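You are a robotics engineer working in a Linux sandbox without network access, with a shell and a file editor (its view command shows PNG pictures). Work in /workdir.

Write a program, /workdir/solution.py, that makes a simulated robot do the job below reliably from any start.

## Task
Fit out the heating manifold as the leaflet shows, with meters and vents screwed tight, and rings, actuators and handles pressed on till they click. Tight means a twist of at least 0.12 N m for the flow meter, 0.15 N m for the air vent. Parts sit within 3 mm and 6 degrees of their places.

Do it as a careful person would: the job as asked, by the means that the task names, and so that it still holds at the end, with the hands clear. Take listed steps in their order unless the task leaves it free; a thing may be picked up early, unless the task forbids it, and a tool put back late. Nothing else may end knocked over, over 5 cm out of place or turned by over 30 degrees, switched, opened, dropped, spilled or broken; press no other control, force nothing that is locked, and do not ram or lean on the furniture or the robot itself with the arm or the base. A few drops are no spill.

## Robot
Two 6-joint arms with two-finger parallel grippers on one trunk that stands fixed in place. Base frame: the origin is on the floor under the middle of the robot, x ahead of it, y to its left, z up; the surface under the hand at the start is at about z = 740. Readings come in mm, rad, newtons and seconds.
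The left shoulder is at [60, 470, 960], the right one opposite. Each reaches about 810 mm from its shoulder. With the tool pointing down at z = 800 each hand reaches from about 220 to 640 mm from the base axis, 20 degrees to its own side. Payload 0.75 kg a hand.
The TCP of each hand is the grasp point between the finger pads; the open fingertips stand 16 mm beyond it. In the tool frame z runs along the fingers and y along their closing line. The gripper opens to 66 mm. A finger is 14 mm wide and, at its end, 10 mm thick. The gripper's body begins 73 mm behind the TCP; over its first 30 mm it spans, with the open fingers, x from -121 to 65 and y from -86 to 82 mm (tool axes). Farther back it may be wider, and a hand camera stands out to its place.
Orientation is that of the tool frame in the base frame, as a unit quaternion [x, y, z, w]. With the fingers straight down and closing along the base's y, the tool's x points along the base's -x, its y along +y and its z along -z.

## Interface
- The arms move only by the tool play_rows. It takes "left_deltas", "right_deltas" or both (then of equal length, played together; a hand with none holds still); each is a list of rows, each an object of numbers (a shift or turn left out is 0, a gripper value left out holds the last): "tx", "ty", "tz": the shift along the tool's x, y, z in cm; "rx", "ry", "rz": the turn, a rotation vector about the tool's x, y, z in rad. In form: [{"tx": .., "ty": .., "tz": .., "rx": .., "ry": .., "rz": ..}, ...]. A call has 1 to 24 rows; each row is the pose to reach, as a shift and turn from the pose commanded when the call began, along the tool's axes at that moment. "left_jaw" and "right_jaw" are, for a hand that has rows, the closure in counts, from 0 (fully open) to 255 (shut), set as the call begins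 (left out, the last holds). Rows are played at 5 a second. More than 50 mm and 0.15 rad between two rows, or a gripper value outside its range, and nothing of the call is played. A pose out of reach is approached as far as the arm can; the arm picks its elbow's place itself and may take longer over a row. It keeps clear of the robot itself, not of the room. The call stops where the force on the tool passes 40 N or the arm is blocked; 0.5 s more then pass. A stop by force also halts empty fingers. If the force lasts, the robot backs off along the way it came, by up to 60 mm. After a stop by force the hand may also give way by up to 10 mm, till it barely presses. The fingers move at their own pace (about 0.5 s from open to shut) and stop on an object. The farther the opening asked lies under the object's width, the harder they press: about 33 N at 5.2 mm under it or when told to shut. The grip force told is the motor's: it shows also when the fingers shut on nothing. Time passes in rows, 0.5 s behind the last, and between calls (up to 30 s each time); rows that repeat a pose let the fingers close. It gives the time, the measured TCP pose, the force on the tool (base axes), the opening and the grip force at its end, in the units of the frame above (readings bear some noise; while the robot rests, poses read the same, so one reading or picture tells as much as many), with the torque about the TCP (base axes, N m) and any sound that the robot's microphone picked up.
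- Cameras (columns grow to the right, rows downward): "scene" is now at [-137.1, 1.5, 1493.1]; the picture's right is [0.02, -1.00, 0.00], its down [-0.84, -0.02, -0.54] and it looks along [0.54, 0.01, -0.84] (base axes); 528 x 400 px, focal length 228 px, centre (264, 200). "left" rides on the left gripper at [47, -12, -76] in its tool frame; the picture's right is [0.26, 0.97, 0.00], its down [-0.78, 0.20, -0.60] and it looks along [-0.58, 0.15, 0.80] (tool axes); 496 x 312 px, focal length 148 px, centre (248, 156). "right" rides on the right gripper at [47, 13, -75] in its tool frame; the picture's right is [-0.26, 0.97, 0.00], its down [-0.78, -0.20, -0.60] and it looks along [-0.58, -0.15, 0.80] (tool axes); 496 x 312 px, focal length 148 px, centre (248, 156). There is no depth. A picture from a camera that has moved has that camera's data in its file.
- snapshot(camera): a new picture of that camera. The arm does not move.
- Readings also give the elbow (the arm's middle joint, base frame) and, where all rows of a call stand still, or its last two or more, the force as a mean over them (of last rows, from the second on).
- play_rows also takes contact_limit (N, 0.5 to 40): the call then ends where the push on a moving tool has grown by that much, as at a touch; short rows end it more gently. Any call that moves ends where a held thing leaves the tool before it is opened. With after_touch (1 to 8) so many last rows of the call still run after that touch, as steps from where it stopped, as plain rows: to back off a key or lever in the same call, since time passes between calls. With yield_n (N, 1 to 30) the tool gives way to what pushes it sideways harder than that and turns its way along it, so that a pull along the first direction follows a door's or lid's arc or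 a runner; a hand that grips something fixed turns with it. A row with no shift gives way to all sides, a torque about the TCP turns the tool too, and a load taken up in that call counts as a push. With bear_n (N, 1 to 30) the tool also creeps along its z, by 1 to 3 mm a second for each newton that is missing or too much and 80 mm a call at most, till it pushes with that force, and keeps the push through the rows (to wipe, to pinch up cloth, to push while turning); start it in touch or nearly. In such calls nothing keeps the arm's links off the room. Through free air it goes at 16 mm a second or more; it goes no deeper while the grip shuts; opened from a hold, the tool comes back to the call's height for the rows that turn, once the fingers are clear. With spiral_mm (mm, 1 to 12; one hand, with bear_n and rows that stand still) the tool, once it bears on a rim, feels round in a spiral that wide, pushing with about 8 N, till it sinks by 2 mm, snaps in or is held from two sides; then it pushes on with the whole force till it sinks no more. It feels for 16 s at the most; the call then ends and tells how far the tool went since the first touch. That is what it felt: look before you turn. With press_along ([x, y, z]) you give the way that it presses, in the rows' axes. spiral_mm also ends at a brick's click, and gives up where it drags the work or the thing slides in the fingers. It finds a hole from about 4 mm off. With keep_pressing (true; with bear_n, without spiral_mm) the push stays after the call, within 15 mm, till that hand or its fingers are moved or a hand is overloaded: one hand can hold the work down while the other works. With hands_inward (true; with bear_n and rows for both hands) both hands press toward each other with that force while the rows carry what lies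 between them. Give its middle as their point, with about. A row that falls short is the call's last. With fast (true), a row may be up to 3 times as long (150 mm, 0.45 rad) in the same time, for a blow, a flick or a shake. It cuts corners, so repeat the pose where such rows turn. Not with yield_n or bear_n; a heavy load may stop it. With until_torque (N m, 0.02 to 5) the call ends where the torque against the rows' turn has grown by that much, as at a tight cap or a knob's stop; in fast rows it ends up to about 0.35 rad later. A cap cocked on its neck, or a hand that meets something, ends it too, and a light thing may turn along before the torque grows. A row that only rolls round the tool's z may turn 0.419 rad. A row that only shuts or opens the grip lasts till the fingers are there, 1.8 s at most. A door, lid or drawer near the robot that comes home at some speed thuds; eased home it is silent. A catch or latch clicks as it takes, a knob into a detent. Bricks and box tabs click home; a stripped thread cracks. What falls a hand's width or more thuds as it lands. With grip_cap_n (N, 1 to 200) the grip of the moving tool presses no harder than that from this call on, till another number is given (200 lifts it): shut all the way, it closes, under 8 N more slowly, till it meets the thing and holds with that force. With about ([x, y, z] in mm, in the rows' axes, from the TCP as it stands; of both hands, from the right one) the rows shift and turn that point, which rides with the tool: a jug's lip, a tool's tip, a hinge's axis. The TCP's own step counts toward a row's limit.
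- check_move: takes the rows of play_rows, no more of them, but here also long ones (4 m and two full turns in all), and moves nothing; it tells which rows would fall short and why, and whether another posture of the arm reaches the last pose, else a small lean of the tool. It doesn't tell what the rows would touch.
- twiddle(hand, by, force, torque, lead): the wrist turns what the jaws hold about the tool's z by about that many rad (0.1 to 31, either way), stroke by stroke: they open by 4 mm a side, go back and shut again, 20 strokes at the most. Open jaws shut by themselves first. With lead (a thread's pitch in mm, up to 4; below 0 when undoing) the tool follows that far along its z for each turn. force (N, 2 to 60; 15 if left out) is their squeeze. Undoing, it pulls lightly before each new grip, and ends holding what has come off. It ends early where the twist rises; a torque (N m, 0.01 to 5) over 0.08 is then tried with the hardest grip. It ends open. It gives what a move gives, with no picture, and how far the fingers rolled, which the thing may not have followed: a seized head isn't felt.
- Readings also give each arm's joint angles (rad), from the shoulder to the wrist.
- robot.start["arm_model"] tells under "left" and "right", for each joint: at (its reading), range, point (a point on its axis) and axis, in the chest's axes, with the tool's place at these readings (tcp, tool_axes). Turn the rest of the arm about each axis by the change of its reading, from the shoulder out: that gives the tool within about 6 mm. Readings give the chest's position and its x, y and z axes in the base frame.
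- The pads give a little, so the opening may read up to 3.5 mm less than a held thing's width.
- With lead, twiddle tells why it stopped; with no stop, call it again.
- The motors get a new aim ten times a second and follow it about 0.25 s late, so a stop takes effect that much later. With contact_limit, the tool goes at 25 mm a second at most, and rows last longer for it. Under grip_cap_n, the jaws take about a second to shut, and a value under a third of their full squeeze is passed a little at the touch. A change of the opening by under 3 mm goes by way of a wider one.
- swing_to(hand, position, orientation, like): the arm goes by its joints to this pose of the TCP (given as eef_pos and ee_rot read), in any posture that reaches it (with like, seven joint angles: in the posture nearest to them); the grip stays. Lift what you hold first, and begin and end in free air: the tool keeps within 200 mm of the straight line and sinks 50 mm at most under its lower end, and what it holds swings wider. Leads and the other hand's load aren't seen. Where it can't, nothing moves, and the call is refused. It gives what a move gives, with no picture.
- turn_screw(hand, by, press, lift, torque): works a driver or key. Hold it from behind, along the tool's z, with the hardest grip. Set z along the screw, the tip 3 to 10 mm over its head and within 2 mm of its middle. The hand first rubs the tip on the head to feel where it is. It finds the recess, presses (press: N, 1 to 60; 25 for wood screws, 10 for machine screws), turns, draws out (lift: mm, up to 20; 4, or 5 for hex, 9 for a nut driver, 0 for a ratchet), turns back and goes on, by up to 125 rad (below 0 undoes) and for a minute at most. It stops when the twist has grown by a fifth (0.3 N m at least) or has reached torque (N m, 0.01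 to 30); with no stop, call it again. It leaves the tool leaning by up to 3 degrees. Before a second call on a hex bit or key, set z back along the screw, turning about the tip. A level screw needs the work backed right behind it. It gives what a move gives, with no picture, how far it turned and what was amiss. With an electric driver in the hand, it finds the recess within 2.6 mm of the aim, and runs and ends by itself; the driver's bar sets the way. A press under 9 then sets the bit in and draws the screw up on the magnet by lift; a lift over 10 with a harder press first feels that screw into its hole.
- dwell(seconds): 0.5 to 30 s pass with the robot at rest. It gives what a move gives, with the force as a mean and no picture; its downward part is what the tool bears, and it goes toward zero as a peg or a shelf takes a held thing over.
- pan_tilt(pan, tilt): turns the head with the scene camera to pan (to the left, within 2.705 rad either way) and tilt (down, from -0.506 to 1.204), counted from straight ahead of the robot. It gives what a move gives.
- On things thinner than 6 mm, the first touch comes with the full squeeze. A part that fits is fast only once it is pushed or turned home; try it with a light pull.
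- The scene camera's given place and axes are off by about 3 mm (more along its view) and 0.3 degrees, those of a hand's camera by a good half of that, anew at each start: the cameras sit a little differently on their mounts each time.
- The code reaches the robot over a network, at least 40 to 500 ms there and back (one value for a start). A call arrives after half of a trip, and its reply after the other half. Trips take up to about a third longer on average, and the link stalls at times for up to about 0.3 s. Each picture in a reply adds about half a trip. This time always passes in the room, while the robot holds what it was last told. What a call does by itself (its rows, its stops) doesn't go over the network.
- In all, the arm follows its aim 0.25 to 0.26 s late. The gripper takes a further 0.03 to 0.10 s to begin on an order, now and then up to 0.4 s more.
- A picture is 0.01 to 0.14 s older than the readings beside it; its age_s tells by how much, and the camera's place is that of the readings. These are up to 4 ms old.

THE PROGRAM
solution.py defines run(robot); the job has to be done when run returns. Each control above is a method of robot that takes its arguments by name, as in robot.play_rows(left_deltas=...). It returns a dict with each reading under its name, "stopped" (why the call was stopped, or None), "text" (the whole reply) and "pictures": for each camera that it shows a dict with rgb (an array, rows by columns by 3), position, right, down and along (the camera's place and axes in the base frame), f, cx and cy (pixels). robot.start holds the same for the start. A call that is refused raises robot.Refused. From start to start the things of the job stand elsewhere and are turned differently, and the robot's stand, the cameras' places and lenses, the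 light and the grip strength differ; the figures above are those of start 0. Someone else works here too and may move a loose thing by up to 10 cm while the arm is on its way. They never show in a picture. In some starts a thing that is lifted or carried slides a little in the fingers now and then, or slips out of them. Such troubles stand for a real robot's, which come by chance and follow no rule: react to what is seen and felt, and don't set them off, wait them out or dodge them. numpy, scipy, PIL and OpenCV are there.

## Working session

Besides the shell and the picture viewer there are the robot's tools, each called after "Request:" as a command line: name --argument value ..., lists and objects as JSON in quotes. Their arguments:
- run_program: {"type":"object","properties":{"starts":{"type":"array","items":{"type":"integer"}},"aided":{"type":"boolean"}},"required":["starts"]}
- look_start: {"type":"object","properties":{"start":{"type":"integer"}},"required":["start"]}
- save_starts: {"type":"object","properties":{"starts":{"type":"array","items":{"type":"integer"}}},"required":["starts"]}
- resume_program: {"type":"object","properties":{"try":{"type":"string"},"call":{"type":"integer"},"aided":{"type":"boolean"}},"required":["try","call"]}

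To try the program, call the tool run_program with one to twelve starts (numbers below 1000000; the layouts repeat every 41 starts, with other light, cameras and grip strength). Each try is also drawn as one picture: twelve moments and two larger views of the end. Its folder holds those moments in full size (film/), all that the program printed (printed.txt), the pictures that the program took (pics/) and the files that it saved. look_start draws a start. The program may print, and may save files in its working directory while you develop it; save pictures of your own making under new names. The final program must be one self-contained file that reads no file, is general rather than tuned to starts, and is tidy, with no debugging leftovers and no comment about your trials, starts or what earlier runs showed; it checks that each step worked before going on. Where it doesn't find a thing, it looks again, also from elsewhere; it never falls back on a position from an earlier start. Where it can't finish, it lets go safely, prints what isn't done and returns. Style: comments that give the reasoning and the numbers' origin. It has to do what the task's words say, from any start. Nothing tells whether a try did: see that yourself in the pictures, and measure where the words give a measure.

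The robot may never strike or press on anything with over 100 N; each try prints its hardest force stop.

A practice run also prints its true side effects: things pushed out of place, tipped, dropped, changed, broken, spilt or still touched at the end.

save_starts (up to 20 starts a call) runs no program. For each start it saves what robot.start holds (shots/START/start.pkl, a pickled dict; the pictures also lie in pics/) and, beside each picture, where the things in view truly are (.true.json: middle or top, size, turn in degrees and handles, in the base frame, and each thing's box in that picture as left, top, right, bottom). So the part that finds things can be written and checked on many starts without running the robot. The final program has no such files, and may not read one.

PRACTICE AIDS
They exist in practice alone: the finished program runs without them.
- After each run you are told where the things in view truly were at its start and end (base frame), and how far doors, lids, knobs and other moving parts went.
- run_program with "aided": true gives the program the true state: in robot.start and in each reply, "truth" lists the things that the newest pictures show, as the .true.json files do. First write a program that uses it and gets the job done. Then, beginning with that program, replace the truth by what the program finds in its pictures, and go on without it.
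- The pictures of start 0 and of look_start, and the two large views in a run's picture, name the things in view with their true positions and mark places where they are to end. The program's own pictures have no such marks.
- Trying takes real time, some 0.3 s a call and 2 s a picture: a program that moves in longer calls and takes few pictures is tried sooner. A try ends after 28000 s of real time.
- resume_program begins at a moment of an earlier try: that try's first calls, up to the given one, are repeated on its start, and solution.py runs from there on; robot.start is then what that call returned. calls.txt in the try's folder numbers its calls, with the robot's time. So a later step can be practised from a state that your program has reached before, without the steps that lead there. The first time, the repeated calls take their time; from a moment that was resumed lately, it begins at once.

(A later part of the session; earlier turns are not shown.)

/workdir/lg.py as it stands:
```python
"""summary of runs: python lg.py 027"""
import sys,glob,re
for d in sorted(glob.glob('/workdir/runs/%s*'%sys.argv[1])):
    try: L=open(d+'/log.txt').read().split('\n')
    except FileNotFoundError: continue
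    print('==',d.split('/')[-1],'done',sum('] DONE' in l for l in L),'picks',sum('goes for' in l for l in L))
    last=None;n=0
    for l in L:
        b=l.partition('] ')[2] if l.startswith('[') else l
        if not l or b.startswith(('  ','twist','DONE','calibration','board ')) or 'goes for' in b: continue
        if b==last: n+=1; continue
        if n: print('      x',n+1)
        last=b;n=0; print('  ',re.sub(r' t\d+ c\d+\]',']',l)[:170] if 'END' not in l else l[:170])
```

Request:
run_program --starts '[126,127,128,129,130,131,132,133]' --aided true

```text
start 126: the program ran to its end; ended at 2302 s after 1020 calls; force stops 0; side effects: none; picture: runs/027_start126/film.png
truly, at the start (base frame, mm): valve insert middle [275.0, 134.0, 754.0], turned -168.0 degrees; valve insert middle [304.0, 223.0, 755.0], turned 29.0 degrees; valve insert middle [301.0, 49.0, 755.0], turned -157.0 degrees; dial thermometer middle [448.0, 187.0, 771.0], turned -75.0 degrees; inlet cap middle [585.0, 335.0, 750.0], turned 75.0 degrees; dial thermometer middle [641.0, 184.0, 757.0], turned -145.0 degrees; inlet cap middle [566.0, -56.0, 750.0], turned -54.0 degrees; flow meter middle [411.0, 336.0, 776.0], turned 178.0 degrees; lock ring middle [326.0, 343.0, 746.0], turned 163.0 degrees; valve actuator middle [471.0, 339.0, 766.0], turned -138.0 degrees; flow meter middle [581.0, 16.0, 790.0], turned 98.0 degrees; lock ring middle [361.0, 183.0, 760.0], turned 151.0 degrees; valve actuator middle [377.0, 88.0, 780.0], turned -32.0 degrees; flow meter middle [303.0, -24.0, 776.0], turned -47.0 degrees; lock ring middle [448.0, -10.0, 760.0], turned -148.0 degrees; valve actuator middle [633.0, 273.0, 766.0], turned -71.0 degrees
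truly, at the end (base frame, mm): valve insert middle [275.0, 134.0, 754.0], turned -168.0 degrees; valve insert middle [401.0, -294.0, 836.0], turned 26.0 degrees; valve insert middle [400.0, -344.0, 836.0], turned -160.0 degrees; dial thermometer middle [448.0, 187.0, 771.0], turned -75.0 degrees; inlet cap middle [585.0, 335.0, 750.0], turned 75.0 degrees; dial thermometer middle [641.0, 184.0, 757.0], turned -145.0 degrees; inlet cap middle [566.0, -56.0, 750.0], turned -54.0 degrees; flow meter middle [499.0, -247.0, 876.0], turned 178.0 degrees; lock ring middle [498.0, -297.0, 868.0], turned 120.0 degrees; valve actuator middle [471.0, 339.0, 766.0], turned -138.0 degrees; flow meter middle [498.0, -297.0, 876.0], turned 6.0 degrees; lock ring middle [496.0, -347.0, 868.0], turned 138.0 degrees; valve actuator middle [377.0, 88.0, 780.0], turned -32.0 degrees; flow meter middle [496.0, -347.0, 876.0], turned -50.0 degrees; lock ring middle [499.0, -247.0, 868.0], turned -143.0 degrees; valve actuator middle [633.0, 273.0, 766.0], turned -71.0 degrees
truly, parts that move: brown site box right inner wall turns from 90 (shut) to 0 (open) degrees: 0 at the start, 0 to 0 on the way, 0 at the end; brown site box right wall top turns from 90 (shut) to 0 (open) degrees: 0 at the start, 0 to 0 on the way, 0 at the end; brown site box right outer wall turns from 90 (shut) to 0 (open) degrees: 0 at the start, 0 to 0 on the way, 0 at the end; brown site box right back ear turns from 90 (shut) to 0 (open) degrees: 0 at the start, 0 to 0 on the way, 0 at the end; brown site box front wall turns from 90 (shut) to 0 (open) degrees: 0 at the start, 0 to 0 on the way, 0 at the end; brown site box right front ear turns from 90 (shut) to 0 (open) degrees: -0 at the start, -0 to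 -0 on the way, -0 at the end

start 127: the program ran to its end; ended at 1272 s after 776 calls; force stops 0; side effects: none; picture: runs/027_start127/film.png
truly, at the start (base frame, mm): valve insert middle [633.0, 208.0, 755.0], turned -4.0 degrees; valve insert middle [415.0, -150.0, 755.0], turned -33.0 degrees; valve insert middle [318.0, -145.0, 755.0], turned -144.0 degrees; dial thermometer middle [600.0, 97.0, 757.0], turned -62.0 degrees; inlet cap middle [538.0, -142.0, 757.0], turned -82.0 degrees; dial thermometer middle [347.0, 63.0, 771.0], turned 150.0 degrees; inlet cap middle [374.0, 245.0, 750.0], turned -170.0 degrees; flow meter middle [372.0, 160.0, 790.0], turned -66.0 degrees; lock ring middle [296.0, 0.0, 746.0], turned -160.0 degrees; valve actuator middle [526.0, 2.0, 780.0], turned -72.0 degrees; flow meter middle [470.0, 120.0, 775.0], turned 76.0 degrees; lock ring middle [298.0, 261.0, 746.0], turned 41.0 degrees; valve actuator middle [581.0, 238.0, 766.0], turned 78.0 degrees; flow meter middle [432.0, 4.0, 790.0], turned 134.0 degrees; lock ring middle [479.0, 242.0, 746.0], turned -46.0 degrees; valve actuator middle [532.0, 110.0, 780.0], turned -102.0 degrees
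truly, at the end (base frame, mm): valve insert middle [404.0, -393.0, 836.0], turned -66.0 degrees; valve insert middle [404.0, -443.0, 836.0], turned -33.0 degrees; valve insert middle [443.0, 292.0, 755.0], turned 66.0 degrees; dial thermometer middle [600.0, 97.0, 757.0], turned -62.0 degrees; inlet cap middle [538.0, -142.0, 757.0], turned -82.0 degrees; dial thermometer middle [347.0, 63.0, 771.0], turned 150.0 degrees; inlet cap middle [374.0, 245.0, 750.0], turned -170.0 degrees; flow meter middle [500.0, -393.0, 876.0], turned 115.0 degrees; lock ring middle [500.0, -443.0, 868.0], turned -100.0 degrees; valve actuator middle [526.0, 2.0, 780.0], turned -72.0 degrees; flow meter middle [500.0, -343.0, 876.0], turned -51.0 degrees; valve actuator middle [581.0, 238.0, 766.0], turned 78.0 degrees; flow meter middle [500.0, -443.0, 876.0], turned 75.0 degrees; valve actuator middle [532.0, 110.0, 780.0], turned -102.0 degrees; air vent middle [393.0, -71.0, 787.0], turned 151.0 degrees; red wing handle middle [324.0, -74.0, 764.0], turned 89.0 degrees
truly, parts that move: brown site box right inner wall turns from 90 (shut) to 0 (open) degrees: 0 at the start, 0 to 0 on the way, 0 at the end; brown site box right wall top turns from 90 (shut) to 0 (open) degrees: 0 at the start, 0 to 0 on the way, 0 at the end; brown site box right outer wall turns from 90 (shut) to 0 (open) degrees: 0 at the start, 0 to 0 on the way, 0 at the end; brown site box right front ear turns from 90 (shut) to 0 (open) degrees: -0 at the start, -0 to -0 on the way, -0 at the end; brown site box right back ear turns from 90 (shut) to 0 (open) degrees: 0 at the start, 0 to 0 on the way, 0 at the end; brown site box right lid wing turns from 90 (shut) to 0 (open) degrees: 0 at the start,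 0 to 0 on the way, 0 at the end; brown site box front wall turns from 90 (shut) to 0 (open) degrees: 0 at the start, 0 to 0 on the way, 0 at the end; brown site box back wall turns from 90 (shut) to 0 (open) degrees: -0 at the start, -0 to -0 on the way, -0 at the end

start 128: the program ran to its end; ended at 5109 s after 2270 calls; force stops 0; side effects: none; picture: runs/027_start128/film.png
truly, at the start (base frame, mm): valve insert middle [358.0, 329.0, 755.0], turned 172.0 degrees; valve insert middle [540.0, 217.0, 769.0], turned -26.0 degrees; valve insert middle [362.0, 35.0, 769.0], turned -50.0 degrees; dial thermometer middle [526.0, 54.0, 771.0], turned -78.0 degrees; inlet cap middle [408.0, 133.0, 765.0], turned -168.0 degrees; dial thermometer middle [419.0, 227.0, 771.0], turned 43.0 degrees; inlet cap middle [295.0, -99.0, 750.0], turned 155.0 degrees; flow meter middle [303.0, 253.0, 776.0], turned -99.0 degrees; lock ring middle [464.0, 308.0, 746.0], turned 76.0 degrees; valve actuator middle [553.0, 149.0, 780.0], turned -114.0 degrees; flow meter middle [651.0, 235.0, 776.0], turned 13.0 degrees; lock ring middle [293.0, 85.0, 746.0], turned 174.0 degrees; valve actuator middle [634.0, 134.0, 766.0], turned -141.0 degrees; flow meter middle [359.0, 195.0, 790.0], turned -142.0 degrees; lock ring middle [308.0, 319.0, 746.0], turned -56.0 degrees; valve actuator middle [611.0, 292.0, 766.0], turned 82.0 degrees
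truly, at the end (base frame, mm): valve insert middle [403.0, -343.0, 836.0], turned -42.0 degrees; valve insert middle [403.0, -393.0, 836.0], turned -49.0 degrees; dial thermometer middle [526.0, 54.0, 771.0], turned -78.0 degrees; inlet cap middle [408.0, 133.0, 766.0], turned -168.0 degrees; dial thermometer middle [419.0, 227.0, 771.0], turned 43.0 degrees; inlet cap middle [295.0, -99.0, 750.0], turned 155.0 degrees; flow meter middle [499.0, -344.0, 876.0], turned 0.0 degrees; valve actuator middle [553.0, 149.0, 780.0], turned -114.0 degrees; flow meter middle [500.0, -294.0, 876.0], turned 12.0 degrees; valve actuator middle [634.0, 134.0, 766.0], turned -141.0 degrees; flow meter middle [499.0, -394.0, 876.0], turned -143.0 degrees; valve actuator middle [611.0, 292.0, 766.0], turned 82.0 degrees; air vent middle [546.0, 318.0, 773.0], turned 169.0 degrees; red wing handle middle [408.0, -54.0, 764.0], turned -98.0 degrees; air vent middle [571.0, -122.0, 755.0], turned 1.0 degrees; blue wing handle middle [356.0, -123.0, 750.0], turned 14.0 degrees
truly, parts that move: brown site box right inner wall turns from 90 (shut) to 0 (open) degrees: 0 at the start, 0 to 0 on the way, 0 at the end; brown site box right wall top turns from 90 (shut) to 0 (open) degrees: 0 at the start, 0 to 0 on the way, 0 at the end; brown site box right outer wall turns from 90 (shut) to 0 (open) degrees: 0 at the start, 0 to 0 on the way, 0 at the end; brown site box right back ear turns from 90 (shut) to 0 (open) degrees: 0 at the start, 0 to 0 on the way, 0 at the end; brown site box front wall turns from 90 (shut) to 0 (open) degrees: 0 at the start, 0 to 0 on the way, 0 at the end; brown site box right lid wing turns from 90 (shut) to 0 (open) degrees: 0 at the start, 0 to 0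 on the way, 0 at the end; brown site box back wall turns from 90 (shut) to 0 (open) degrees: -0 at the start, -0 to -0 on the way, -0 at the end; brown site box right front ear turns from 90 (shut) to 0 (open) degrees: -0 at the start, -0 to -0 on the way, -0 at the end

start 129: the program ran to its end; ended at 2620 s after 1406 calls; force stops 0; side effects: none; picture: runs/027_start129/film.png
truly, at the start (base frame, mm): valve insert middle [567.0, 301.0, 755.0], turned 108.0 degrees; valve insert middle [569.0, 373.0, 755.0], turned -71.0 degrees; valve insert middle [529.0, -7.0, 755.0], turned 127.0 degrees; dial thermometer middle [252.0, 94.0, 757.0], turned 164.0 degrees; inlet cap middle [384.0, 115.0, 764.0], turned 88.0 degrees; dial thermometer middle [496.0, 174.0, 771.0], turned 93.0 degrees; inlet cap middle [433.0, -1.0, 750.0], turned 44.0 degrees; flow meter middle [348.0, 384.0, 776.0], turned -12.0 degrees; lock ring middle [384.0, 297.0, 760.0], turned -3.0 degrees; valve actuator middle [485.0, 340.0, 780.0], turned -146.0 degrees; flow meter middle [334.0, 180.0, 790.0], turned -95.0 degrees; lock ring middle [466.0, 400.0, 746.0], turned -98.0 degrees; valve actuator middle [588.0, 232.0, 766.0], turned 149.0 degrees; flow meter middle [323.0, -14.0, 776.0], turned 170.0 degrees; lock ring middle [308.0, 94.0, 760.0], turned 18.0 degrees; valve actuator middle [517.0, 245.0, 780.0], turned 172.0 degrees
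truly, at the end (base frame, mm): dial thermometer middle [451.0, -146.0, 858.0], turned 162.0 degrees; inlet cap middle [453.0, -59.0, 819.0], turned -1.0 degrees; dial thermometer middle [355.0, -144.0, 838.0], turned 150.0 degrees; inlet cap middle [357.0, -57.0, 799.0], turned -1.0 degrees; flow meter middle [450.0, -196.0, 876.0], turned -15.0 degrees; lock ring middle [450.0, -196.0, 868.0], turned -5.0 degrees; valve actuator middle [352.0, -294.0, 852.0], turned -130.0 degrees; flow meter middle [449.0, -246.0, 876.0], turned -4.0 degrees; lock ring middle [449.0, -246.0, 868.0], turned -101.0 degrees; valve actuator middle [354.0, -194.0, 852.0], turned 177.0 degrees; valve actuator middle [353.0, -244.0, 852.0], turned -170.0 degrees; air vent middle [447.0, -346.0, 874.0], turned -89.0 degrees; red wing handle middle [452.0, -93.0, 861.0], turned 89.0 degrees; air vent middle [351.0, -344.0, 854.0], turned -95.0 degrees; blue wing handle middle [356.0, -91.0, 841.0], turned 88.0 degrees; clip pack middle [362.0, 540.0, 749.0], turned -86.0 degrees
truly, parts that move: brown site box right inner wall turns from 90 (shut) to 0 (open) degrees: 0 at the start, 0 to 0 on the way, 0 at the end; brown site box right wall top turns from 90 (shut) to 0 (open) degrees: 0 at the start, 0 to 0 on the way, 0 at the end; brown site box right outer wall turns from 90 (shut) to 0 (open) degrees: 0 at the start, 0 to 0 on the way, 0 at the end; brown site box right back ear turns from 90 (shut) to 0 (open) degrees: 0 at the start, 0 to 0 on the way, 0 at the end; brown site box right lid wing turns from 90 (shut) to 0 (open) degrees: 0 at the start, 0 to 0 on the way, 0 at the end; brown site box right front ear turns from 90 (shut) to 0 (open) degrees: -0 at the start, -0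 to -0 on the way, -0 at the end

start 130: the program ran to its end; ended at 1973 s after 949 calls; force stops 0; side effects: hm insert1 on the floor; hm insert2 on the floor; picture: runs/027_start130/film.png
truly, at the start (base frame, mm): valve insert middle [418.0, 92.0, 769.0], turned -52.0 degrees; valve insert middle [595.0, 114.0, 755.0], turned -178.0 degrees; valve insert middle [532.0, 12.0, 769.0], turned -42.0 degrees; dial thermometer middle [603.0, 239.0, 757.0], turned 6.0 degrees; inlet cap middle [573.0, 178.0, 750.0], turned 4.0 degrees; dial thermometer middle [473.0, 181.0, 771.0], turned -130.0 degrees; inlet cap middle [358.0, -112.0, 750.0], turned 105.0 degrees; flow meter middle [264.0, 279.0, 776.0], turned 140.0 degrees; lock ring middle [320.0, 329.0, 746.0], turned -178.0 degrees; valve actuator middle [413.0, 316.0, 766.0], turned 65.0 degrees; flow meter middle [243.0, 123.0, 776.0], turned -105.0 degrees; lock ring middle [300.0, 83.0, 760.0], turned -3.0 degrees; valve actuator middle [489.0, 255.0, 780.0], turned -9.0 degrees; flow meter middle [441.0, 60.0, 764.0], turned -121.0 degrees; lock ring middle [358.0, 68.0, 760.0], turned -163.0 degrees; valve actuator middle [516.0, 104.0, 780.0], turned -50.0 degrees
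truly, at the end (base frame, mm): valve insert middle [357.0, -394.0, 843.0], turned -32.0 degrees; dial thermometer middle [603.0, 239.0, 757.0], turned 6.0 degrees; inlet cap middle [573.0, 178.0, 750.0], turned 4.0 degrees; dial thermometer middle [473.0, 181.0, 771.0], turned -130.0 degrees; inlet cap middle [358.0, -112.0, 750.0], turned 105.0 degrees; flow meter middle [448.0, -345.0, 876.0], turned 140.0 degrees; lock ring middle [449.0, -295.0, 868.0], turned -130.0 degrees; valve actuator middle [413.0, 316.0, 766.0], turned 65.0 degrees; flow meter middle [447.0, -395.0, 876.0], turned -138.0 degrees; lock ring middle [447.0, -395.0, 868.0], turned -4.0 degrees; valve actuator middle [489.0, 255.0, 780.0], turned -9.0 degrees; flow meter middle [449.0, -295.0, 876.0], turned -36.0 degrees; lock ring middle [448.0, -345.0, 868.0], turned -124.0 degrees; valve actuator middle [516.0, 104.0, 780.0], turned -50.0 degrees; air vent middle [540.0, 315.0, 773.0], turned 46.0 degrees; red wing handle middle [254.0, 37.0, 755.0], turned -142.0 degrees
truly, parts that move: brown site box right inner wall turns from 90 (shut) to 0 (open) degrees: 0 at the start, 0 to 0 on the way, 0 at the end; brown site box right wall top turns from 90 (shut) to 0 (open) degrees: 0 at the start, 0 to 0 on the way, 0 at the end; brown site box right outer wall turns from 90 (shut) to 0 (open) degrees: 0 at the start, 0 to 0 on the way, 0 at the end; brown site box right front ear turns from 90 (shut) to 0 (open) degrees: -0 at the start, -0 to -0 on the way, -0 at the end; brown site box right back ear turns from 90 (shut) to 0 (open) degrees: 0 at the start, 0 to 0 on the way, 0 at the end; brown site box right lid wing turns from 90 (shut) to 0 (open) degrees: 0 at the start, 0 to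 0 on the way, 0 at the end; brown site box front wall turns from 90 (shut) to 0 (open) degrees: 0 at the start, 0 to 0 on the way, 0 at the end; brown site box back wall turns from 90 (shut) to 0 (open) degrees: -0 at the start, -0 to -0 on the way, -0 at the end

start 131: the program ran to its end; ended at 2938 s after 1604 calls; force stops 0; side effects: none; picture: runs/027_start131/film.png
truly, at the start (base frame, mm): valve insert middle [545.0, 64.0, 769.0], turned 71.0 degrees; valve insert middle [431.0, 83.0, 769.0], turned 88.0 degrees; valve insert middle [495.0, 75.0, 769.0], turned 52.0 degrees; dial thermometer middle [418.0, 306.0, 757.0], turned 90.0 degrees; inlet cap middle [366.0, -100.0, 750.0], turned 161.0 degrees; dial thermometer middle [389.0, 136.0, 771.0], turned 117.0 degrees; inlet cap middle [494.0, -10.0, 764.0], turned 50.0 degrees; flow meter middle [364.0, 311.0, 776.0], turned 178.0 degrees; lock ring middle [490.0, 274.0, 755.0], turned -86.0 degrees; valve actuator middle [629.0, 322.0, 760.0], turned -180.0 degrees; flow meter middle [431.0, -2.0, 790.0], turned -28.0 degrees; lock ring middle [409.0, 207.0, 760.0], turned 83.0 degrees; valve actuator middle [664.0, 160.0, 766.0], turned 167.0 degrees; flow meter middle [351.0, -7.0, 776.0], turned 108.0 degrees; lock ring middle [599.0, 222.0, 760.0], turned 166.0 degrees; valve actuator middle [547.0, -132.0, 760.0], turned 7.0 degrees
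truly, at the end (base frame, mm): dial thermometer middle [454.0, -244.0, 838.0], turned 13.0 degrees; inlet cap middle [549.0, -156.0, 819.0], turned -1.0 degrees; dial thermometer middle [549.0, -244.0, 858.0], turned 26.0 degrees; inlet cap middle [327.0, -18.0, 750.0], turned -121.0 degrees; flow meter middle [549.0, -294.0, 876.0], turned 10.0 degrees; valve actuator middle [453.0, -344.0, 852.0], turned 85.0 degrees; flow meter middle [549.0, -344.0, 876.0], turned -50.0 degrees; lock ring middle [549.0, -294.0, 868.0], turned 1.0 degrees; valve actuator middle [454.0, -394.0, 852.0], turned -153.0 degrees; flow meter middle [550.0, -394.0, 876.0], turned 107.0 degrees; lock ring middle [550.0, -394.0, 868.0], turned 140.0 degrees; valve actuator middle [453.0, -294.0, 852.0], turned -64.0 degrees; air vent middle [454.0, -444.0, 854.0], turned -114.0 degrees; red wing handle middle [549.0, -191.0, 861.0], turned -90.0 degrees; air vent middle [550.0, -444.0, 874.0], turned 176.0 degrees; blue wing handle middle [453.0, -191.0, 841.0], turned -90.0 degrees
truly, parts that move: brown site box right inner wall turns from 90 (shut) to 0 (open) degrees: 0 at the start, 0 to 0 on the way, 0 at the end; brown site box right wall top turns from 90 (shut) to 0 (open) degrees: 0 at the start, 0 to 0 on the way, 0 at the end; brown site box right outer wall turns from 90 (shut) to 0 (open) degrees: 0 at the start, 0 to 0 on the way, 0 at the end; brown site box right front ear turns from 90 (shut) to 0 (open) degrees: -0 at the start, -0 to -0 on the way, -0 at the end; brown site box front wall turns from 90 (shut) to 0 (open) degrees: 0 at the start, 0 to 0 on the way, 0 at the end; brown site box right back ear turns from 90 (shut) to 0 (open) degrees: 0 at the start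, 0 to 0 on the way, 0 at the end; brown site box back wall turns from 90 (shut) to 0 (open) degrees: -0 at the start, -0 to -0 on the way, -0 at the end; brown site box right lid wing turns from 90 (shut) to 0 (open) degrees: 0 at the start, 0 to 0 on the way, 0 at the end

start 132: the program ran to its end; ended at 3960 s after 1921 calls; force stops 0; side effects: hm actuator0 on the floor; picture: runs/027_start132/film.png
truly, at the start (base frame, mm): valve insert middle [309.0, 287.0, 755.0], turned -54.0 degrees; valve insert middle [296.0, 45.0, 755.0], turned -162.0 degrees; valve insert middle [623.0, 282.0, 755.0], turned 136.0 degrees; dial thermometer middle [640.0, 353.0, 757.0], turned -25.0 degrees; inlet cap middle [383.0, 307.0, 764.0], turned 38.0 degrees; dial thermometer middle [488.0, 1.0, 757.0], turned -74.0 degrees; inlet cap middle [335.0, -5.0, 750.0], turned -93.0 degrees; flow meter middle [391.0, 83.0, 790.0], turned 59.0 degrees; lock ring middle [295.0, 196.0, 746.0], turned 109.0 degrees; valve actuator middle [433.0, 413.0, 760.0], turned 87.0 degrees; flow meter middle [296.0, 91.0, 776.0], turned -165.0 degrees; lock ring middle [536.0, 376.0, 754.0], turned 137.0 degrees; valve actuator middle [564.0, -2.0, 766.0], turned -4.0 degrees; flow meter middle [613.0, 237.0, 776.0], turned -177.0 degrees; lock ring middle [381.0, 203.0, 760.0], turned -177.0 degrees; valve actuator middle [514.0, 127.0, 780.0], turned -76.0 degrees
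truly, at the end (base frame, mm): valve insert middle [403.0, -195.0, 836.0], turned 32.0 degrees; dial thermometer middle [640.0, 353.0, 757.0], turned -25.0 degrees; inlet cap middle [383.0, 307.0, 764.0], turned 38.0 degrees; dial thermometer middle [488.0, 1.0, 757.0], turned -74.0 degrees; inlet cap middle [335.0, -5.0, 750.0], turned -93.0 degrees; flow meter middle [498.0, -247.0, 876.0], turned -21.0 degrees; lock ring middle [498.0, -247.0, 868.0], turned 147.0 degrees; flow meter middle [496.0, -297.0, 876.0], turned 156.0 degrees; lock ring middle [499.0, -197.0, 868.0], turned 137.0 degrees; valve actuator middle [402.0, -244.0, 852.0], turned 64.0 degrees; flow meter middle [499.0, -197.0, 876.0], turned 151.0 degrees; lock ring middle [496.0, -297.0, 868.0], turned -178.0 degrees; valve actuator middle [400.0, -294.0, 852.0], turned -59.0 degrees; air vent middle [442.0, 118.0, 787.0], turned 119.0 degrees; red wing handle middle [524.0, 238.0, 764.0], turned 174.0 degrees; air vent middle [420.0, 430.0, 773.0], turned -140.0 degrees
truly, parts that move: brown site box right inner wall turns from 90 (shut) to 0 (open) degrees: 0 at the start, 0 to 0 on the way, 0 at the end; brown site box right front ear turns from 90 (shut) to 0 (open) degrees: -0 at the start, -0 to -0 on the way, -0 at the end; brown site box right back ear turns from 90 (shut) to 0 (open) degrees: 0 at the start, 0 to 0 on the way, 0 at the end; brown site box right outer wall turns from 90 (shut) to 0 (open) degrees: 0 at the start, 0 to 0 on the way, 0 at the end; brown site box right lid wing turns from 90 (shut) to 0 (open) degrees: 0 at the start, 0 to 0 on the way, 0 at the end; brown site box right wall top turns from 90 (shut) to 0 (open) degrees: 0 at the start, 0 to 0 on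 the way, 0 at the end; brown site box lid turns from 90 (shut) to 0 (open) degrees: -0 at the start, -0 to -0 on the way, -0 at the end; brown site box front wall turns from 90 (shut) to 0 (open) degrees: 0 at the start, 0 to 0 on the way, 0 at the end

start 133: the program ran to its end; ended at 2960 s after 1513 calls; force stops 1, the hardest at 50 N; side effects: none; picture: runs/027_start133/film.png
truly, at the start (base frame, mm): valve insert middle [300.0, 167.0, 755.0], turned 178.0 degrees; valve insert middle [376.0, 242.0, 769.0], turned 115.0 degrees; valve insert middle [532.0, 134.0, 769.0], turned -124.0 degrees; dial thermometer middle [408.0, 331.0, 752.0], turned 127.0 degrees; inlet cap middle [364.0, -58.0, 750.0], turned 141.0 degrees; dial thermometer middle [455.0, 205.0, 771.0], turned -155.0 degrees; inlet cap middle [545.0, -47.0, 750.0], turned 83.0 degrees; flow meter middle [495.0, 48.0, 764.0], turned -139.0 degrees; lock ring middle [637.0, 209.0, 746.0], turned 77.0 degrees; valve actuator middle [461.0, 383.0, 760.0], turned 172.0 degrees; flow meter middle [606.0, 336.0, 776.0], turned -35.0 degrees; lock ring middle [510.0, 70.0, 760.0], turned 3.0 degrees; valve actuator middle [522.0, 219.0, 780.0], turned 103.0 degrees; flow meter middle [350.0, 375.0, 776.0], turned 113.0 degrees; lock ring middle [310.0, 70.0, 754.0], turned 2.0 degrees; valve actuator middle [405.0, 98.0, 780.0], turned 129.0 degrees
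truly, at the end (base frame, mm): dial thermometer middle [409.0, -196.0, 838.0], turned -99.0 degrees; inlet cap middle [511.0, -115.0, 819.0], turned -4.0 degrees; dial thermometer middle [505.0, -202.0, 858.0], turned -130.0 degrees; inlet cap middle [415.0, -109.0, 800.0], turned -4.0 degrees; flow meter middle [502.0, -252.0, 876.0], turned -36.0 degrees; lock ring middle [502.0, -252.0, 868.0], turned -5.0 degrees; valve actuator middle [406.0, -245.0, 852.0], turned -1.0 degrees; flow meter middle [495.0, -352.0, 876.0], turned -31.0 degrees; lock ring middle [498.0, -302.0, 868.0], turned 70.0 degrees; valve actuator middle [402.0, -295.0, 852.0], turned 115.0 degrees; flow meter middle [498.0, -302.0, 876.0], turned 128.0 degrees; lock ring middle [495.0, -352.0, 868.0], turned 18.0 degrees; valve actuator middle [399.0, -345.0, 852.0], turned 135.0 degrees; air vent middle [396.0, -395.0, 854.0], turned -139.0 degrees; red wing handle middle [509.0, -149.0, 861.0], turned -94.0 degrees; air vent middle [491.0, -402.0, 874.0], turned 172.0 degrees
truly, parts that move: brown site box right inner wall turns from 90 (shut) to 0 (open) degrees: 0 at the start, 0 to 0 on the way, 0 at the end; brown site box right wall top turns from 90 (shut) to 0 (open) degrees: 0 at the start, 0 to 0 on the way, 0 at the end; brown site box right outer wall turns from 90 (shut) to 0 (open) degrees: 0 at the start, 0 to 0 on the way, 0 at the end; brown site box right back ear turns from 90 (shut) to 0 (open) degrees: 0 at the start, 0 to 0 on the way, 0 at the end; brown site box front wall turns from 90 (shut) to 0 (open) degrees: 0 at the start, 0 to 0 on the way, 0 at the end; brown site box right lid wing turns from 90 (shut) to 0 (open) degrees: 0 at the start, 0 to 0 on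 the way, 0 at the end; brown site box right front ear turns from 90 (shut) to 0 (open) degrees: -0 at the start, -0 to -0 on the way, -0 at the end; brown site box lid turns from 90 (shut) to 0 (open) degrees: -0 at the start, -0 to -0 on the way, -0 at the end
```

```bash
cd /workdir; python lg.py 027 | cut -c1-140 | awk '/^==/{n=0} {n++; if(n<22 || /END/) print}'
```

```text
== 027_start126 done 8 picks 19
   [129 p38] the fingers missed the flow meter on the red bar at 50
   [331 p56] the fingers missed the flow meter on the red bar at -50
   [412 p61] the lock ring isn't where it was
   [664 p100] no valve insert could be got at
      x 3
   [761 p130] the valve insert isn't where it was
   [779 p138] no valve insert could be got at
   [783 p140] the valve insert isn't where it was
   [854 p166] no valve insert could be got at
   [859 p168] the valve insert isn't where it was
   [880 p177] no valve insert could be got at
   [885 p179] the valve insert isn't where it was
   [957 p205] no valve insert could be got at
      x 2
   [994 p217] the valve insert isn't where it was
   [1018 p226] no valve insert could be got at
   [1020 p226 t2302 c86] END real 2141 s; not done: ['valve insert on the blue bar at -50', 'actuator on the blue bar at 50']
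== 027_start127 done 8 picks 23
   [178 p42] the flow meter on the red bar at 0 stuck 10 mm short
   [276 p48] there is no free way
   [569 p84] the valve insert slipped out
   [594 p88] the place for the valve insert is taken
   [659 p100] the valve insert isn't where it was
   [664 p102] no valve insert could be got at
      x 2
   [675 p107] the valve insert isn't where it was
   [684 p111] no valve insert could be got at
   [690 p114] the valve insert isn't where it was
   [695 p116] no valve insert could be got at
   [701 p119] the valve insert isn't where it was
   [708 p122] no valve insert could be got at
   [714 p125] the valve insert isn't where it was
   [719 p127] no valve insert could be got at
   [725 p130] the valve insert isn't where it was
   [730 p132] no valve insert could be got at
   [765 p138] there is no free way
   [776 p140 t1272 c63] END real 1355 s; not done: ['valve insert on the blue bar at -50', 'actuator on the blue bar at 50']
== 027_start128 done 8 picks 47
   [575 p82] the place for the valve insert is taken
      x 3
   [645 p97] the valve insert on the blue bar at 0 doesn't sit in its place
   [650 p99] the valve insert isn't where it was
   [1078 p178] RESURVEY 0 26
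   [1152 p212] the valve insert isn't where it was
      x 2
   [1217 p226] the valve insert on the blue bar at 0 doesn't sit in its place
   [1333 p260] no valve insert could be got at
      x 14
   [2270 p545 t5109 c218] END real 3937 s; not done: ['valve insert on the blue bar at -50', 'actuator on the blue bar at 50']
== 027_start129 done 24 picks 38
   [329 p53] the fingers missed the flow meter on the red bar at -50
   [518 p77] the place for the valve insert is taken
      x 6
   [734 p114] the fingers met something on their way to the valve insert
   [830 p129] the actuator slipped out
   [1255 p181] the place for the red handle is taken
   [1349 p196] the inlet cap on the blue bar at -187 stuck 9 mm short
   [1349 p196] there is no room for the hand
   [1406 p209 t2620 c89] END real 2792 s; not done: []
== 027_start130 done 6 picks 24
   [278 p50] the place for the flow meter is taken
   [333 p59] the flow meter on the red bar at -50 stuck 13 mm short
   [546 p81] the place for the valve insert is taken
   [573 p85] the fingers met something on their way to the valve insert
   [614 p94] the valve insert on the blue bar at 50 doesn't sit in its place
      x 2
   [661 p105] the valve insert isn't where it was
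   [712 p113] the valve insert on the blue bar at 50 stuck 20 mm short
   [714 p114] there is no room for the hand
   [755 p124] the valve insert on the blue bar at 50 doesn't sit in its place
   [762 p127] there is no room for the hand
   [769 p130] the valve insert isn't where it was
   [830 p142] the valve insert on the blue bar at 50 doesn't sit in its place
   [835 p144] the valve insert isn't where it was
      x 2
   [892 p172] no valve insert could be got at
      x 2
   [949 p198 t1973 c85] END real 1951 s; not done: ['valve insert on the blue bar at 50', 'valve insert on the blue bar at 0']
== 027_start131 done 19 picks 49
   [152 p40] the flow meter slipped out
   [724 p104] the fingers met something on their way to the actuator
   [978 p135] the place for the air vent is taken
   [991 p138] the air vent isn't where it was
   [1296 p176] the place for the inlet cap is taken
   [1308 p179] there is no room for the hand
   [1348 p185] the inlet cap slipped out
      x 2
   [1394 p192] there is no room for the hand
      x 2
   [1457 p203] the inlet cap isn't where it was
   [1498 p212] no inlet cap could be got at
   [1505 p215] the inlet cap lies otherwise than it seemed
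   [1537 p220] the inlet cap on the blue bar at -187 stuck 15 mm short
   [1550 p222] the inlet cap on the blue bar at -187 stuck 14 mm short
   [1553 p223] the place for the inlet cap is taken
      x 7
   [1582 p232] the inlet cap isn't where it was
   [1588 p235] no inlet cap could be got at
   [1595 p237] the inlet cap isn't where it was
   [1604 p239 t2938 c136] END real 3088 s; not done: ['inlet cap on the blue bar at -187']
== 027_start132 done 11 picks 25
   [533 p81] the valve insert isn't where it was
   [721 p109] the actuator isn't where it was
   [751 p114] the actuator on the blue bar at 0 stuck 20 mm short
   [761 p116] the actuator on the blue bar at 0 stuck 14 mm short
   [774 p119] the actuator isn't where it was
   [920 p155] no actuator could be got at
      x 14
   [1921 p494 t3960 c150] END real 3376 s; not done: ['actuator on the blue bar at -50', 'air vent on the red bar at 100']
== 027_start133 done 24 picks 48
   [296 p51] there is no room for the hand
   [350 p60] the place for the flow meter is taken
   [488 p73] there is no room for the hand
   [629 p94] the valve insert isn't where it was
   [693 p106] the place for the valve insert is taken
      x 3
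   [870 p136] the actuator slipped out
   [911 p142] there is no room for the hand
   [1163 p167] the thermometer slipped out
   [1173 p169] the thermometer isn't where it was
   [1238 p180] the fingers met something on their way to the thermometer
   [1261 p184] the place for the thermometer is taken
   [1408 p207] the inlet cap on the red bar at -187 stuck 15 mm short
   [1457 p215] there is no room for the hand
      x 2
   [1513 p229 t2960 c137] END real 3106 s; not done: []
```

```bash
cd /workdir; r=runs/027_start126; sed -n 1,16p $r/log.txt | cut -c1-230; grep -n -B3 -A3 "fingers missed" $r/log.txt | cut -c1-200 | tail -8; awk '$1>=121 && $1<=131' $r/calls.log | cut -c1-200; grep -A22 "DONE valve insert on the blue bar at 0" $r/log.txt | cut -c1-160
```

```text
[74 p32 t157 c16] calibration: 3536 pairs agree, to 0.45 mm
[74 p32 t157 c27] board [455.   142.75  -0.01] manifold [ 449.43 -295.52    4.7 ] edge 254.5 parts [4, 3, 3, 3, 2, 2, 1, 1, 2] weak [(np.int64(2), [279.0, 134.0, 758.0], np.float64(1.3)), (np.int64(0), [433.0, -152.0, 818.0], np.f
[74 p32 t157 c30] flow meter on the red bar at 50: the right arm goes for the flow meter at [304. -25. 776.]
[88 p35 t212 c30]    aim marks 5 [ 449.22 -295.64  269.29] w 13.7 slid [0.1 0.5] 2.1 true-est [2.9 4.5 0.7] tilt 0 2
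[90 p36 t214 c30]    aim marks 5 [ 449.12 -295.67  269.26] w 13.7 slid [0.1 0.4] 2.0 true-est [3.3 4.5 0.1] tilt 2 0
[91 p36 t217 c30]    over left 18.9 F [-1. -0.  0.] w 13.7 slid [0.1 0.4] 2.0 true-est [3.1 4.5 0.1] tilt 2 0
[92 p36 t219 c30]    stage 8 left 7.4 F [-0.  0.  1.] w 13.7 slid [0.1 0.4] 2.0 true-est [2.8 4.3 0.6] tilt 2 0
[93 p36 t220 c30]    stage 5 left 4.1 F [-2. -1.  0.] w 13.7 slid [0.1 0.4] 2.0 true-est [3.6 3.8 0.9] tilt 0 0
[93 p36 t220 c30]    release w 13.7 slid [0.1 0.4] 2.0 true-est [3.6 3.8 0.9] tilt 0 0
[97 p37 t227 c31]    inspect seen 1.00 out 3.3 sd 1.5 off 1.0 tilt 2 [3.8 4.6 5. ] 0
[105 p38 t249 c31] twist 2.69 0.06 None 33.0 (158.0, 880.0)
[109 p38 t258 c31] twist 5.37 0.03 None 33.3 (13.0, 879.0)
[113 p38 t268 c31] twist 8.05 0.03 None 33.3 (-106.0, 879.0)
[117 p38 t277 c31] twist 10.73 0.08 None 33.0 (-167.0, 879.0)
[121 p38 t286 c31] twist 13.42 0.05 None 32.8 (73.0, 878.0)
[125 p38 t294 c31] twist 16.1 0.04 None 33.0 (-47.0, 878.0)
--
61-[307 p55 t648 c38]    inspect seen 1.00 out 2.7 sd 1.5 off 0.9 tilt 5 [2.3 4.3 5. ] 0
62-[323 p56 t678 c38] twist 1.59 0.04 None 32.7 (85.0, 880.0)
63-[327 p56 t685 c38] twist 3.18 0.09 None 33.2 (-16.0, 880.0)
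64:[331 p56 t691 c38] the fingers missed the flow meter on the red bar at -50
65-[336 p58 t701 c39]    inspect seen 1.00 out 2.5 sd 1.5 off 0.3 tilt 3 [2.  4.3 4. ] 0
66-[352 p59 t731 c39] twist 4.71 0.07 None 32.7 (-101.0, 879.0)
67-[356 p59 t738 c39] twist 6.25 0.05 None 33.2 (171.0, 879.0)
121 285.5 play_rows {'right_deltas': 10, 'right_jaw': 255, 'until_torque': 0.12} 66.4 21.8 [326.6, 499.5, 1061.6] [499.3, -342.6, 876.6] [0.1, -0.6, -0.5] [5.5, 0.4, -1.5] 
122 286.8 play_rows {'right_deltas': 1, 'right_jaw': 149} 66.4 27.9 [326.6, 499.5, 1061.6] [497.2, -343.4, 876.4] [0.1, 0.6, -0.2] [0.3, 0.2, -0.1] 
123 289.1 play_rows {'right_deltas': 7, 'right_jaw': 149} 66.4 27.9 [326.6, 499.5, 1061.6] [496.4, -344.4, 876.5] [-0.1, 0.4, 0.5] [-1.0, -0.5, 0.0] 
124 290.1 play_rows {'right_deltas': 1, 'right_jaw': 255} 66.4 22.2 [326.6, 499.5, 1061.6] [496.3, -342.7, 876.5] [-0.7, 0.0, 0.0] [0.5, -0.8, 0.0] 
125 293.8 play_rows {'right_deltas': 10, 'right_jaw': 255, 'until_torque': 0.12} 66.4 21.9 [326.6, 499.5, 1061.6] [498.9, -342.6, 876.2] [0.3, -0.3, 0.3] [1.9, 0.5, -1.4] 
126 295.1 play_rows {'right_deltas': 1, 'right_jaw': 149} 66.4 28.0 [326.6, 499.5, 1061.6] [496.0, -343.6, 876.2] [-0.5, 0.1, -0.4] [-2.0, -0.8, 0.2] 
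127 297.5 play_rows {'right_deltas': 7, 'right_jaw': 149} 66.4 28.0 [326.6, 499.5, 1061.6] [498.1, -343.0, 876.9] [0.4, 0.1, 0.0] [2.3, 0.0, 0.9] 
128 298.8 play_rows {'right_deltas': 1, 'right_jaw': 255} 66.4 24.7 [326.6, 499.5, 1061.6] [497.9, -343.2, 876.9] [-0.1, 0.3, 0.6] [1.5, -0.9, 0.5] 
129 300.4 play_rows {'right_deltas': 1, 'right_jaw': 149} 66.4 27.7 [326.6, 499.5, 1061.6] [497.6, -342.9, 876.7] [0.5, -0.9, 0.7] [1.6, 0.6, 0.2] 
130 302.5 play_rows {'right_deltas': 6, 'right_jaw': 149} 66.4 27.7 [326.6, 499.5, 1061.6] [494.6, -343.4, 946.2] [-0.3, -0.2, 0.4] [-0.1, 0.7, -1.5] 
131 304.2 play_rows {'right_deltas': 3, 'right_jaw': 0} 66.4 65.5 [326.6, 499.5, 1061.6] [495.1, -344.0, 947.2] [-0.7, -1.4, 0.3] [0.4, 0.1, -1.2] 
[650 p96 t1300 c55] DONE valve insert on the blue bar at 0 [2.1 3.1 0. ] 0
[664 p100 t1345 c56] no valve insert could be got at
[669 p102 t1360 c58] no valve insert could be got at
[756 p128 t1608 c63] no valve insert could be got at
[758 p129 t1611 c63] valve insert on the blue bar at -50: the left arm goes for the valve insert at [279. 133. 757.]
[761 p130 t1618 c64] the valve insert isn't where it was
[779 p138 t1661 c65] no valve insert could be got at
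[781 p139 t1663 c67] valve insert on the blue bar at -50: the left arm goes for the valve insert at [279. 121. 741.]
[783 p140 t1669 c67] the valve insert isn't where it was
[854 p166 t1860 c72] no valve insert could be got at
[856 p167 t1862 c72] valve insert on the blue bar at -50: the left arm goes for the valve insert at [279. 134. 756.]
[859 p168 t1873 c73] the valve insert isn't where it was
[880 p177 t1922 c75] no valve insert could be got at
[882 p178 t1925 c75] valve insert on the blue bar at -50: the left arm goes for the valve insert at [275. 136. 751.]
[885 p179 t1936 c76] the valve insert isn't where it was
[957 p205 t2128 c80] no valve insert could be got at
[990 p215 t2225 c82] no valve insert could be got at
[992 p216 t2228 c83] valve insert on the blue bar at -50: the left arm goes for the valve insert at [281. 139. 758.]
[994 p217 t2235 c84] the valve insert isn't where it was
[1018 p226 t2293 c86] no valve insert could be got at
[1020 p226 t2302 c86] END real 2141 s; not done: ['valve insert on the blue bar at -50', 'actuator on the blue bar at 50']
```

```bash
cd /workdir; cat > t46.py <<'E'
import sys,glob,re
for d in sorted(glob.glob('/workdir/runs/%s*'%sys.argv[1])):
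    C={int(l.split()[0]):l for l in open(d+'/calls.log')}; cur=[]
    for l in open(d+'/log.txt'):
        if '] twist' in l:
            n=int(l[1:].split()[0]); w=l.split('twist')[1].split(); o=C[n].split('} ')[1].split()[:2]; cur.append((float(w[0]),float(w[1]),w[2],min(map(float,o)),w[3],w[4:6]))
        elif '] DONE' in l and cur:
            print(d[-3:],l.split('DONE')[1].split(' on')[0][-5:],'n',len(cur),'turned',cur[-1][0],'F',cur[-1][4],'w',sorted(set(round(c[3]) for c in cur)),'tw',[str(c[1])+'*'*(c[2]=='STOP') for c in cur[-7:]].__str__().replace("'",''),''.join(cur[-1][5]),l.split('[')[-1].strip()); cur=[]
E
python t46.py 027
```

```text
126 meter n 12 turned 22.76 F 32.8 w [18, 19, 22] tw [0.04, 0.07, 0.06, -0.17*, 0.28, 0.23, 0.33] (-49.0,876.0) 3.1 3.4 0. ] 0
126 meter n 17 turned 21.07 F 33.2 w [18, 19] tw [0.03, 0.03, 0.17, 0.17, 0.27, 0.26, 0.36] (6.0,876.0) 2.3 1.7 0. ] 0
126 meter n 24 turned 19.91 F 33.0 w [18, 19, 22] tw [0.28, 0.17, 0.09, 0.2, 0.23, 0.28, 0.34] (178.0,876.0) 1.7 4.3 0. ] 0
127 meter n 13 turned 20.38 F 30.9 w [18, 19] tw [0.08, -0.17*, 0.19, 0.17, 0.28, 0.27, 0.21] (75.0,876.0) 12.9  6.1  0. ] 0
127 meter n 17 turned 19.22 F 31.0 w [18, 19] tw [0.0, 0.05, -0.22*, 0.18, 0.21, 0.25, 0.35] (114.0,876.0) 12.   6.2  0. ] 0
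127 meter n 17 turned 19.15 F 31.7 w [18, 19] tw [0.05, 0.07, -0.21*, 0.28, 0.18, 0.22, 0.36] (-51.0,876.0) 11.6  5.3  0. ] 0
128 meter n 10 turned 19.0 F 23.5 w [19] tw [0.04, 0.08, 0.01, -0.24*, 0.28, 0.25, 0.34] (-142.0,876.0) 3.8 -0.7  0. ] 0
128 meter n 16 turned 19.13 F 23.8 w [19] tw [0.03, 0.04, 0.05, -0.2*, 0.25, 0.24, 0.31] (0.0,876.0) 2.5 -1.8  0. ] 0
128 meter n 17 turned 19.12 F 23.5 w [19] tw [0.06, 0.06, -0.21*, 0.22, 0.24, 0.24, 0.3] (12.0,876.0) 3.7 -1.6  0. ] 0
129 meter n 10 turned 19.0 F 32.8 w [18, 19] tw [0.08, 0.04, 0.05, -0.18*, 0.29, 0.24, 0.31] (169.0,876.0) -1.4  9.3  0. ] 0
129 meter n 16 turned 19.74 F 32.9 w [18, 19, 22] tw [0.03, 0.07, 0.06, -0.19*, 0.21, 0.27, 0.41] (-4.0,876.0) -3.5  8.4  0. ] 0
129 meter n 17 turned 21.51 F 33.2 w [18, 19, 22] tw [0.05, 0.04, 0.05, 0.04, -0.19*, 0.25, 0.36] (-15.0,876.0) -3.5  9.8  0. ] 0
129  vent n 10 turned 18.9 F 33.2 w [30] tw [0.07, 0.07, 0.09, -0.24*, 0.31, 0.28, 0.54] (-88.0,874.0) -0.9 10.1  0. ] 0
129  vent n 16 turned 18.97 F 32.7 w [30] tw [0.05, 0.09, 0.09, -0.24*, 0.19, 0.32, 0.46] (-95.0,854.0) -0.7  7.8  0. ] 0
130 meter n 11 turned 19.49 F 25.1 w [18, 19] tw [0.08, 0.05, 0.04, -0.2*, 0.3, 0.24, 0.29] (-137.0,876.0) -6.6 -1.9  0. ] 0
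130 meter n 16 turned 18.99 F 24.7 w [18, 19] tw [0.04, 0.09, 0.03, -0.17*, 0.29, 0.22, 0.31] (140.0,876.0) -3.9 -0.4  0. ] 0
130 meter n 23 turned 20.31 F 25.5 w [18, 19] tw [0.19, 0.25, 0.19, 0.21, 0.23, 0.25, 0.18] (-36.0,876.0) -3.5 -0.1  0. ] 0
131 meter n 10 turned 18.94 F 25.2 w [18, 19] tw [0.04, 0.04, 0.09, -0.19*, 0.22, 0.25, 0.23] (107.0,876.0) 1.3 1.2 0. ] 0
131 meter n 16 turned 19.24 F 24.8 w [18, 19] tw [0.04, 0.02, -0.16*, 0.18, 0.23, 0.24, 0.25] (-50.0,876.0) 1.5 1.2 0. ] 0
131 meter n 24 turned 20.07 F 25.0 w [18, 19] tw [0.24, 0.17, 0.15, 0.31, 0.16, 0.16, 0.23] (10.0,876.0) 1.4 0.1 0. ] 0
131  vent n 11 turned 19.04 F 24.9 w [30] tw [0.07, 0.06, -0.24*, 0.25, 0.18, 0.3, 0.45] (176.0,874.0) 1.3 0.9 0. ] 0
131  vent n 17 turned 19.12 F 24.7 w [30] tw [0.09, 0.07, -0.22*, 0.31, 0.2, 0.32, 0.49] (-114.0,854.0) 0.7 0.5 0. ] 0
132 meter n 11 turned 22.04 F 32.5 w [18, 19] tw [0.07, 0.07, 0.07, 0.03, -0.25*, 0.3, 0.34] (157.0,876.0) 3.8 3.1 0. ] 0
132 meter n 15 turned 19.36 F 33.0 w [18, 19] tw [0.07, 0.05, 0.06, 0.19, 0.26, 0.23, 0.31] (-21.0,876.0) 3.6 2.1 0. ] 0
132 meter n 17 turned 19.78 F 32.7 w [18, 19] tw [0.06, 0.07, 0.15, 0.22, 0.25, 0.23, 0.29] (151.0,876.0) 3.7 3.3 0. ] 0
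133 meter n 12 turned 24.18 F 27.7 w [18, 19, 22] tw [0.08, 0.03, 0.07, -0.2*, 0.28, 0.26, 0.27] (-28.0,876.0) -4.6 -3.8  0. ] 0
133 meter n 17 turned 22.29 F 28.3 w [18, 19] tw [0.03, 0.1, 0.11, -0.2*, 0.27, 0.23, 0.27] (130.0,876.0) -4.7 -4.4  0. ] 0
133 meter n 16 turned 20.27 F 27.8 w [18, 19] tw [0.06, 0.08, 0.08, -0.14*, 0.27, 0.28, 0.29] (-33.0,876.0) -3.5 -3.8  0. ] 0
133  vent n 10 turned 18.99 F 27.6 w [30] tw [0.07, 0.06, 0.03, -0.27*, 0.33, 0.31, 0.27] (174.0,874.0) -3.5 -3.2  0. ] 0
133  vent n 16 turned 19.05 F 27.7 w [30] tw [0.09, 0.06, 0.06, -0.29*, 0.3, 0.33, 0.54] (-137.0,854.0) -6.1 -2.5  0. ] 0
```

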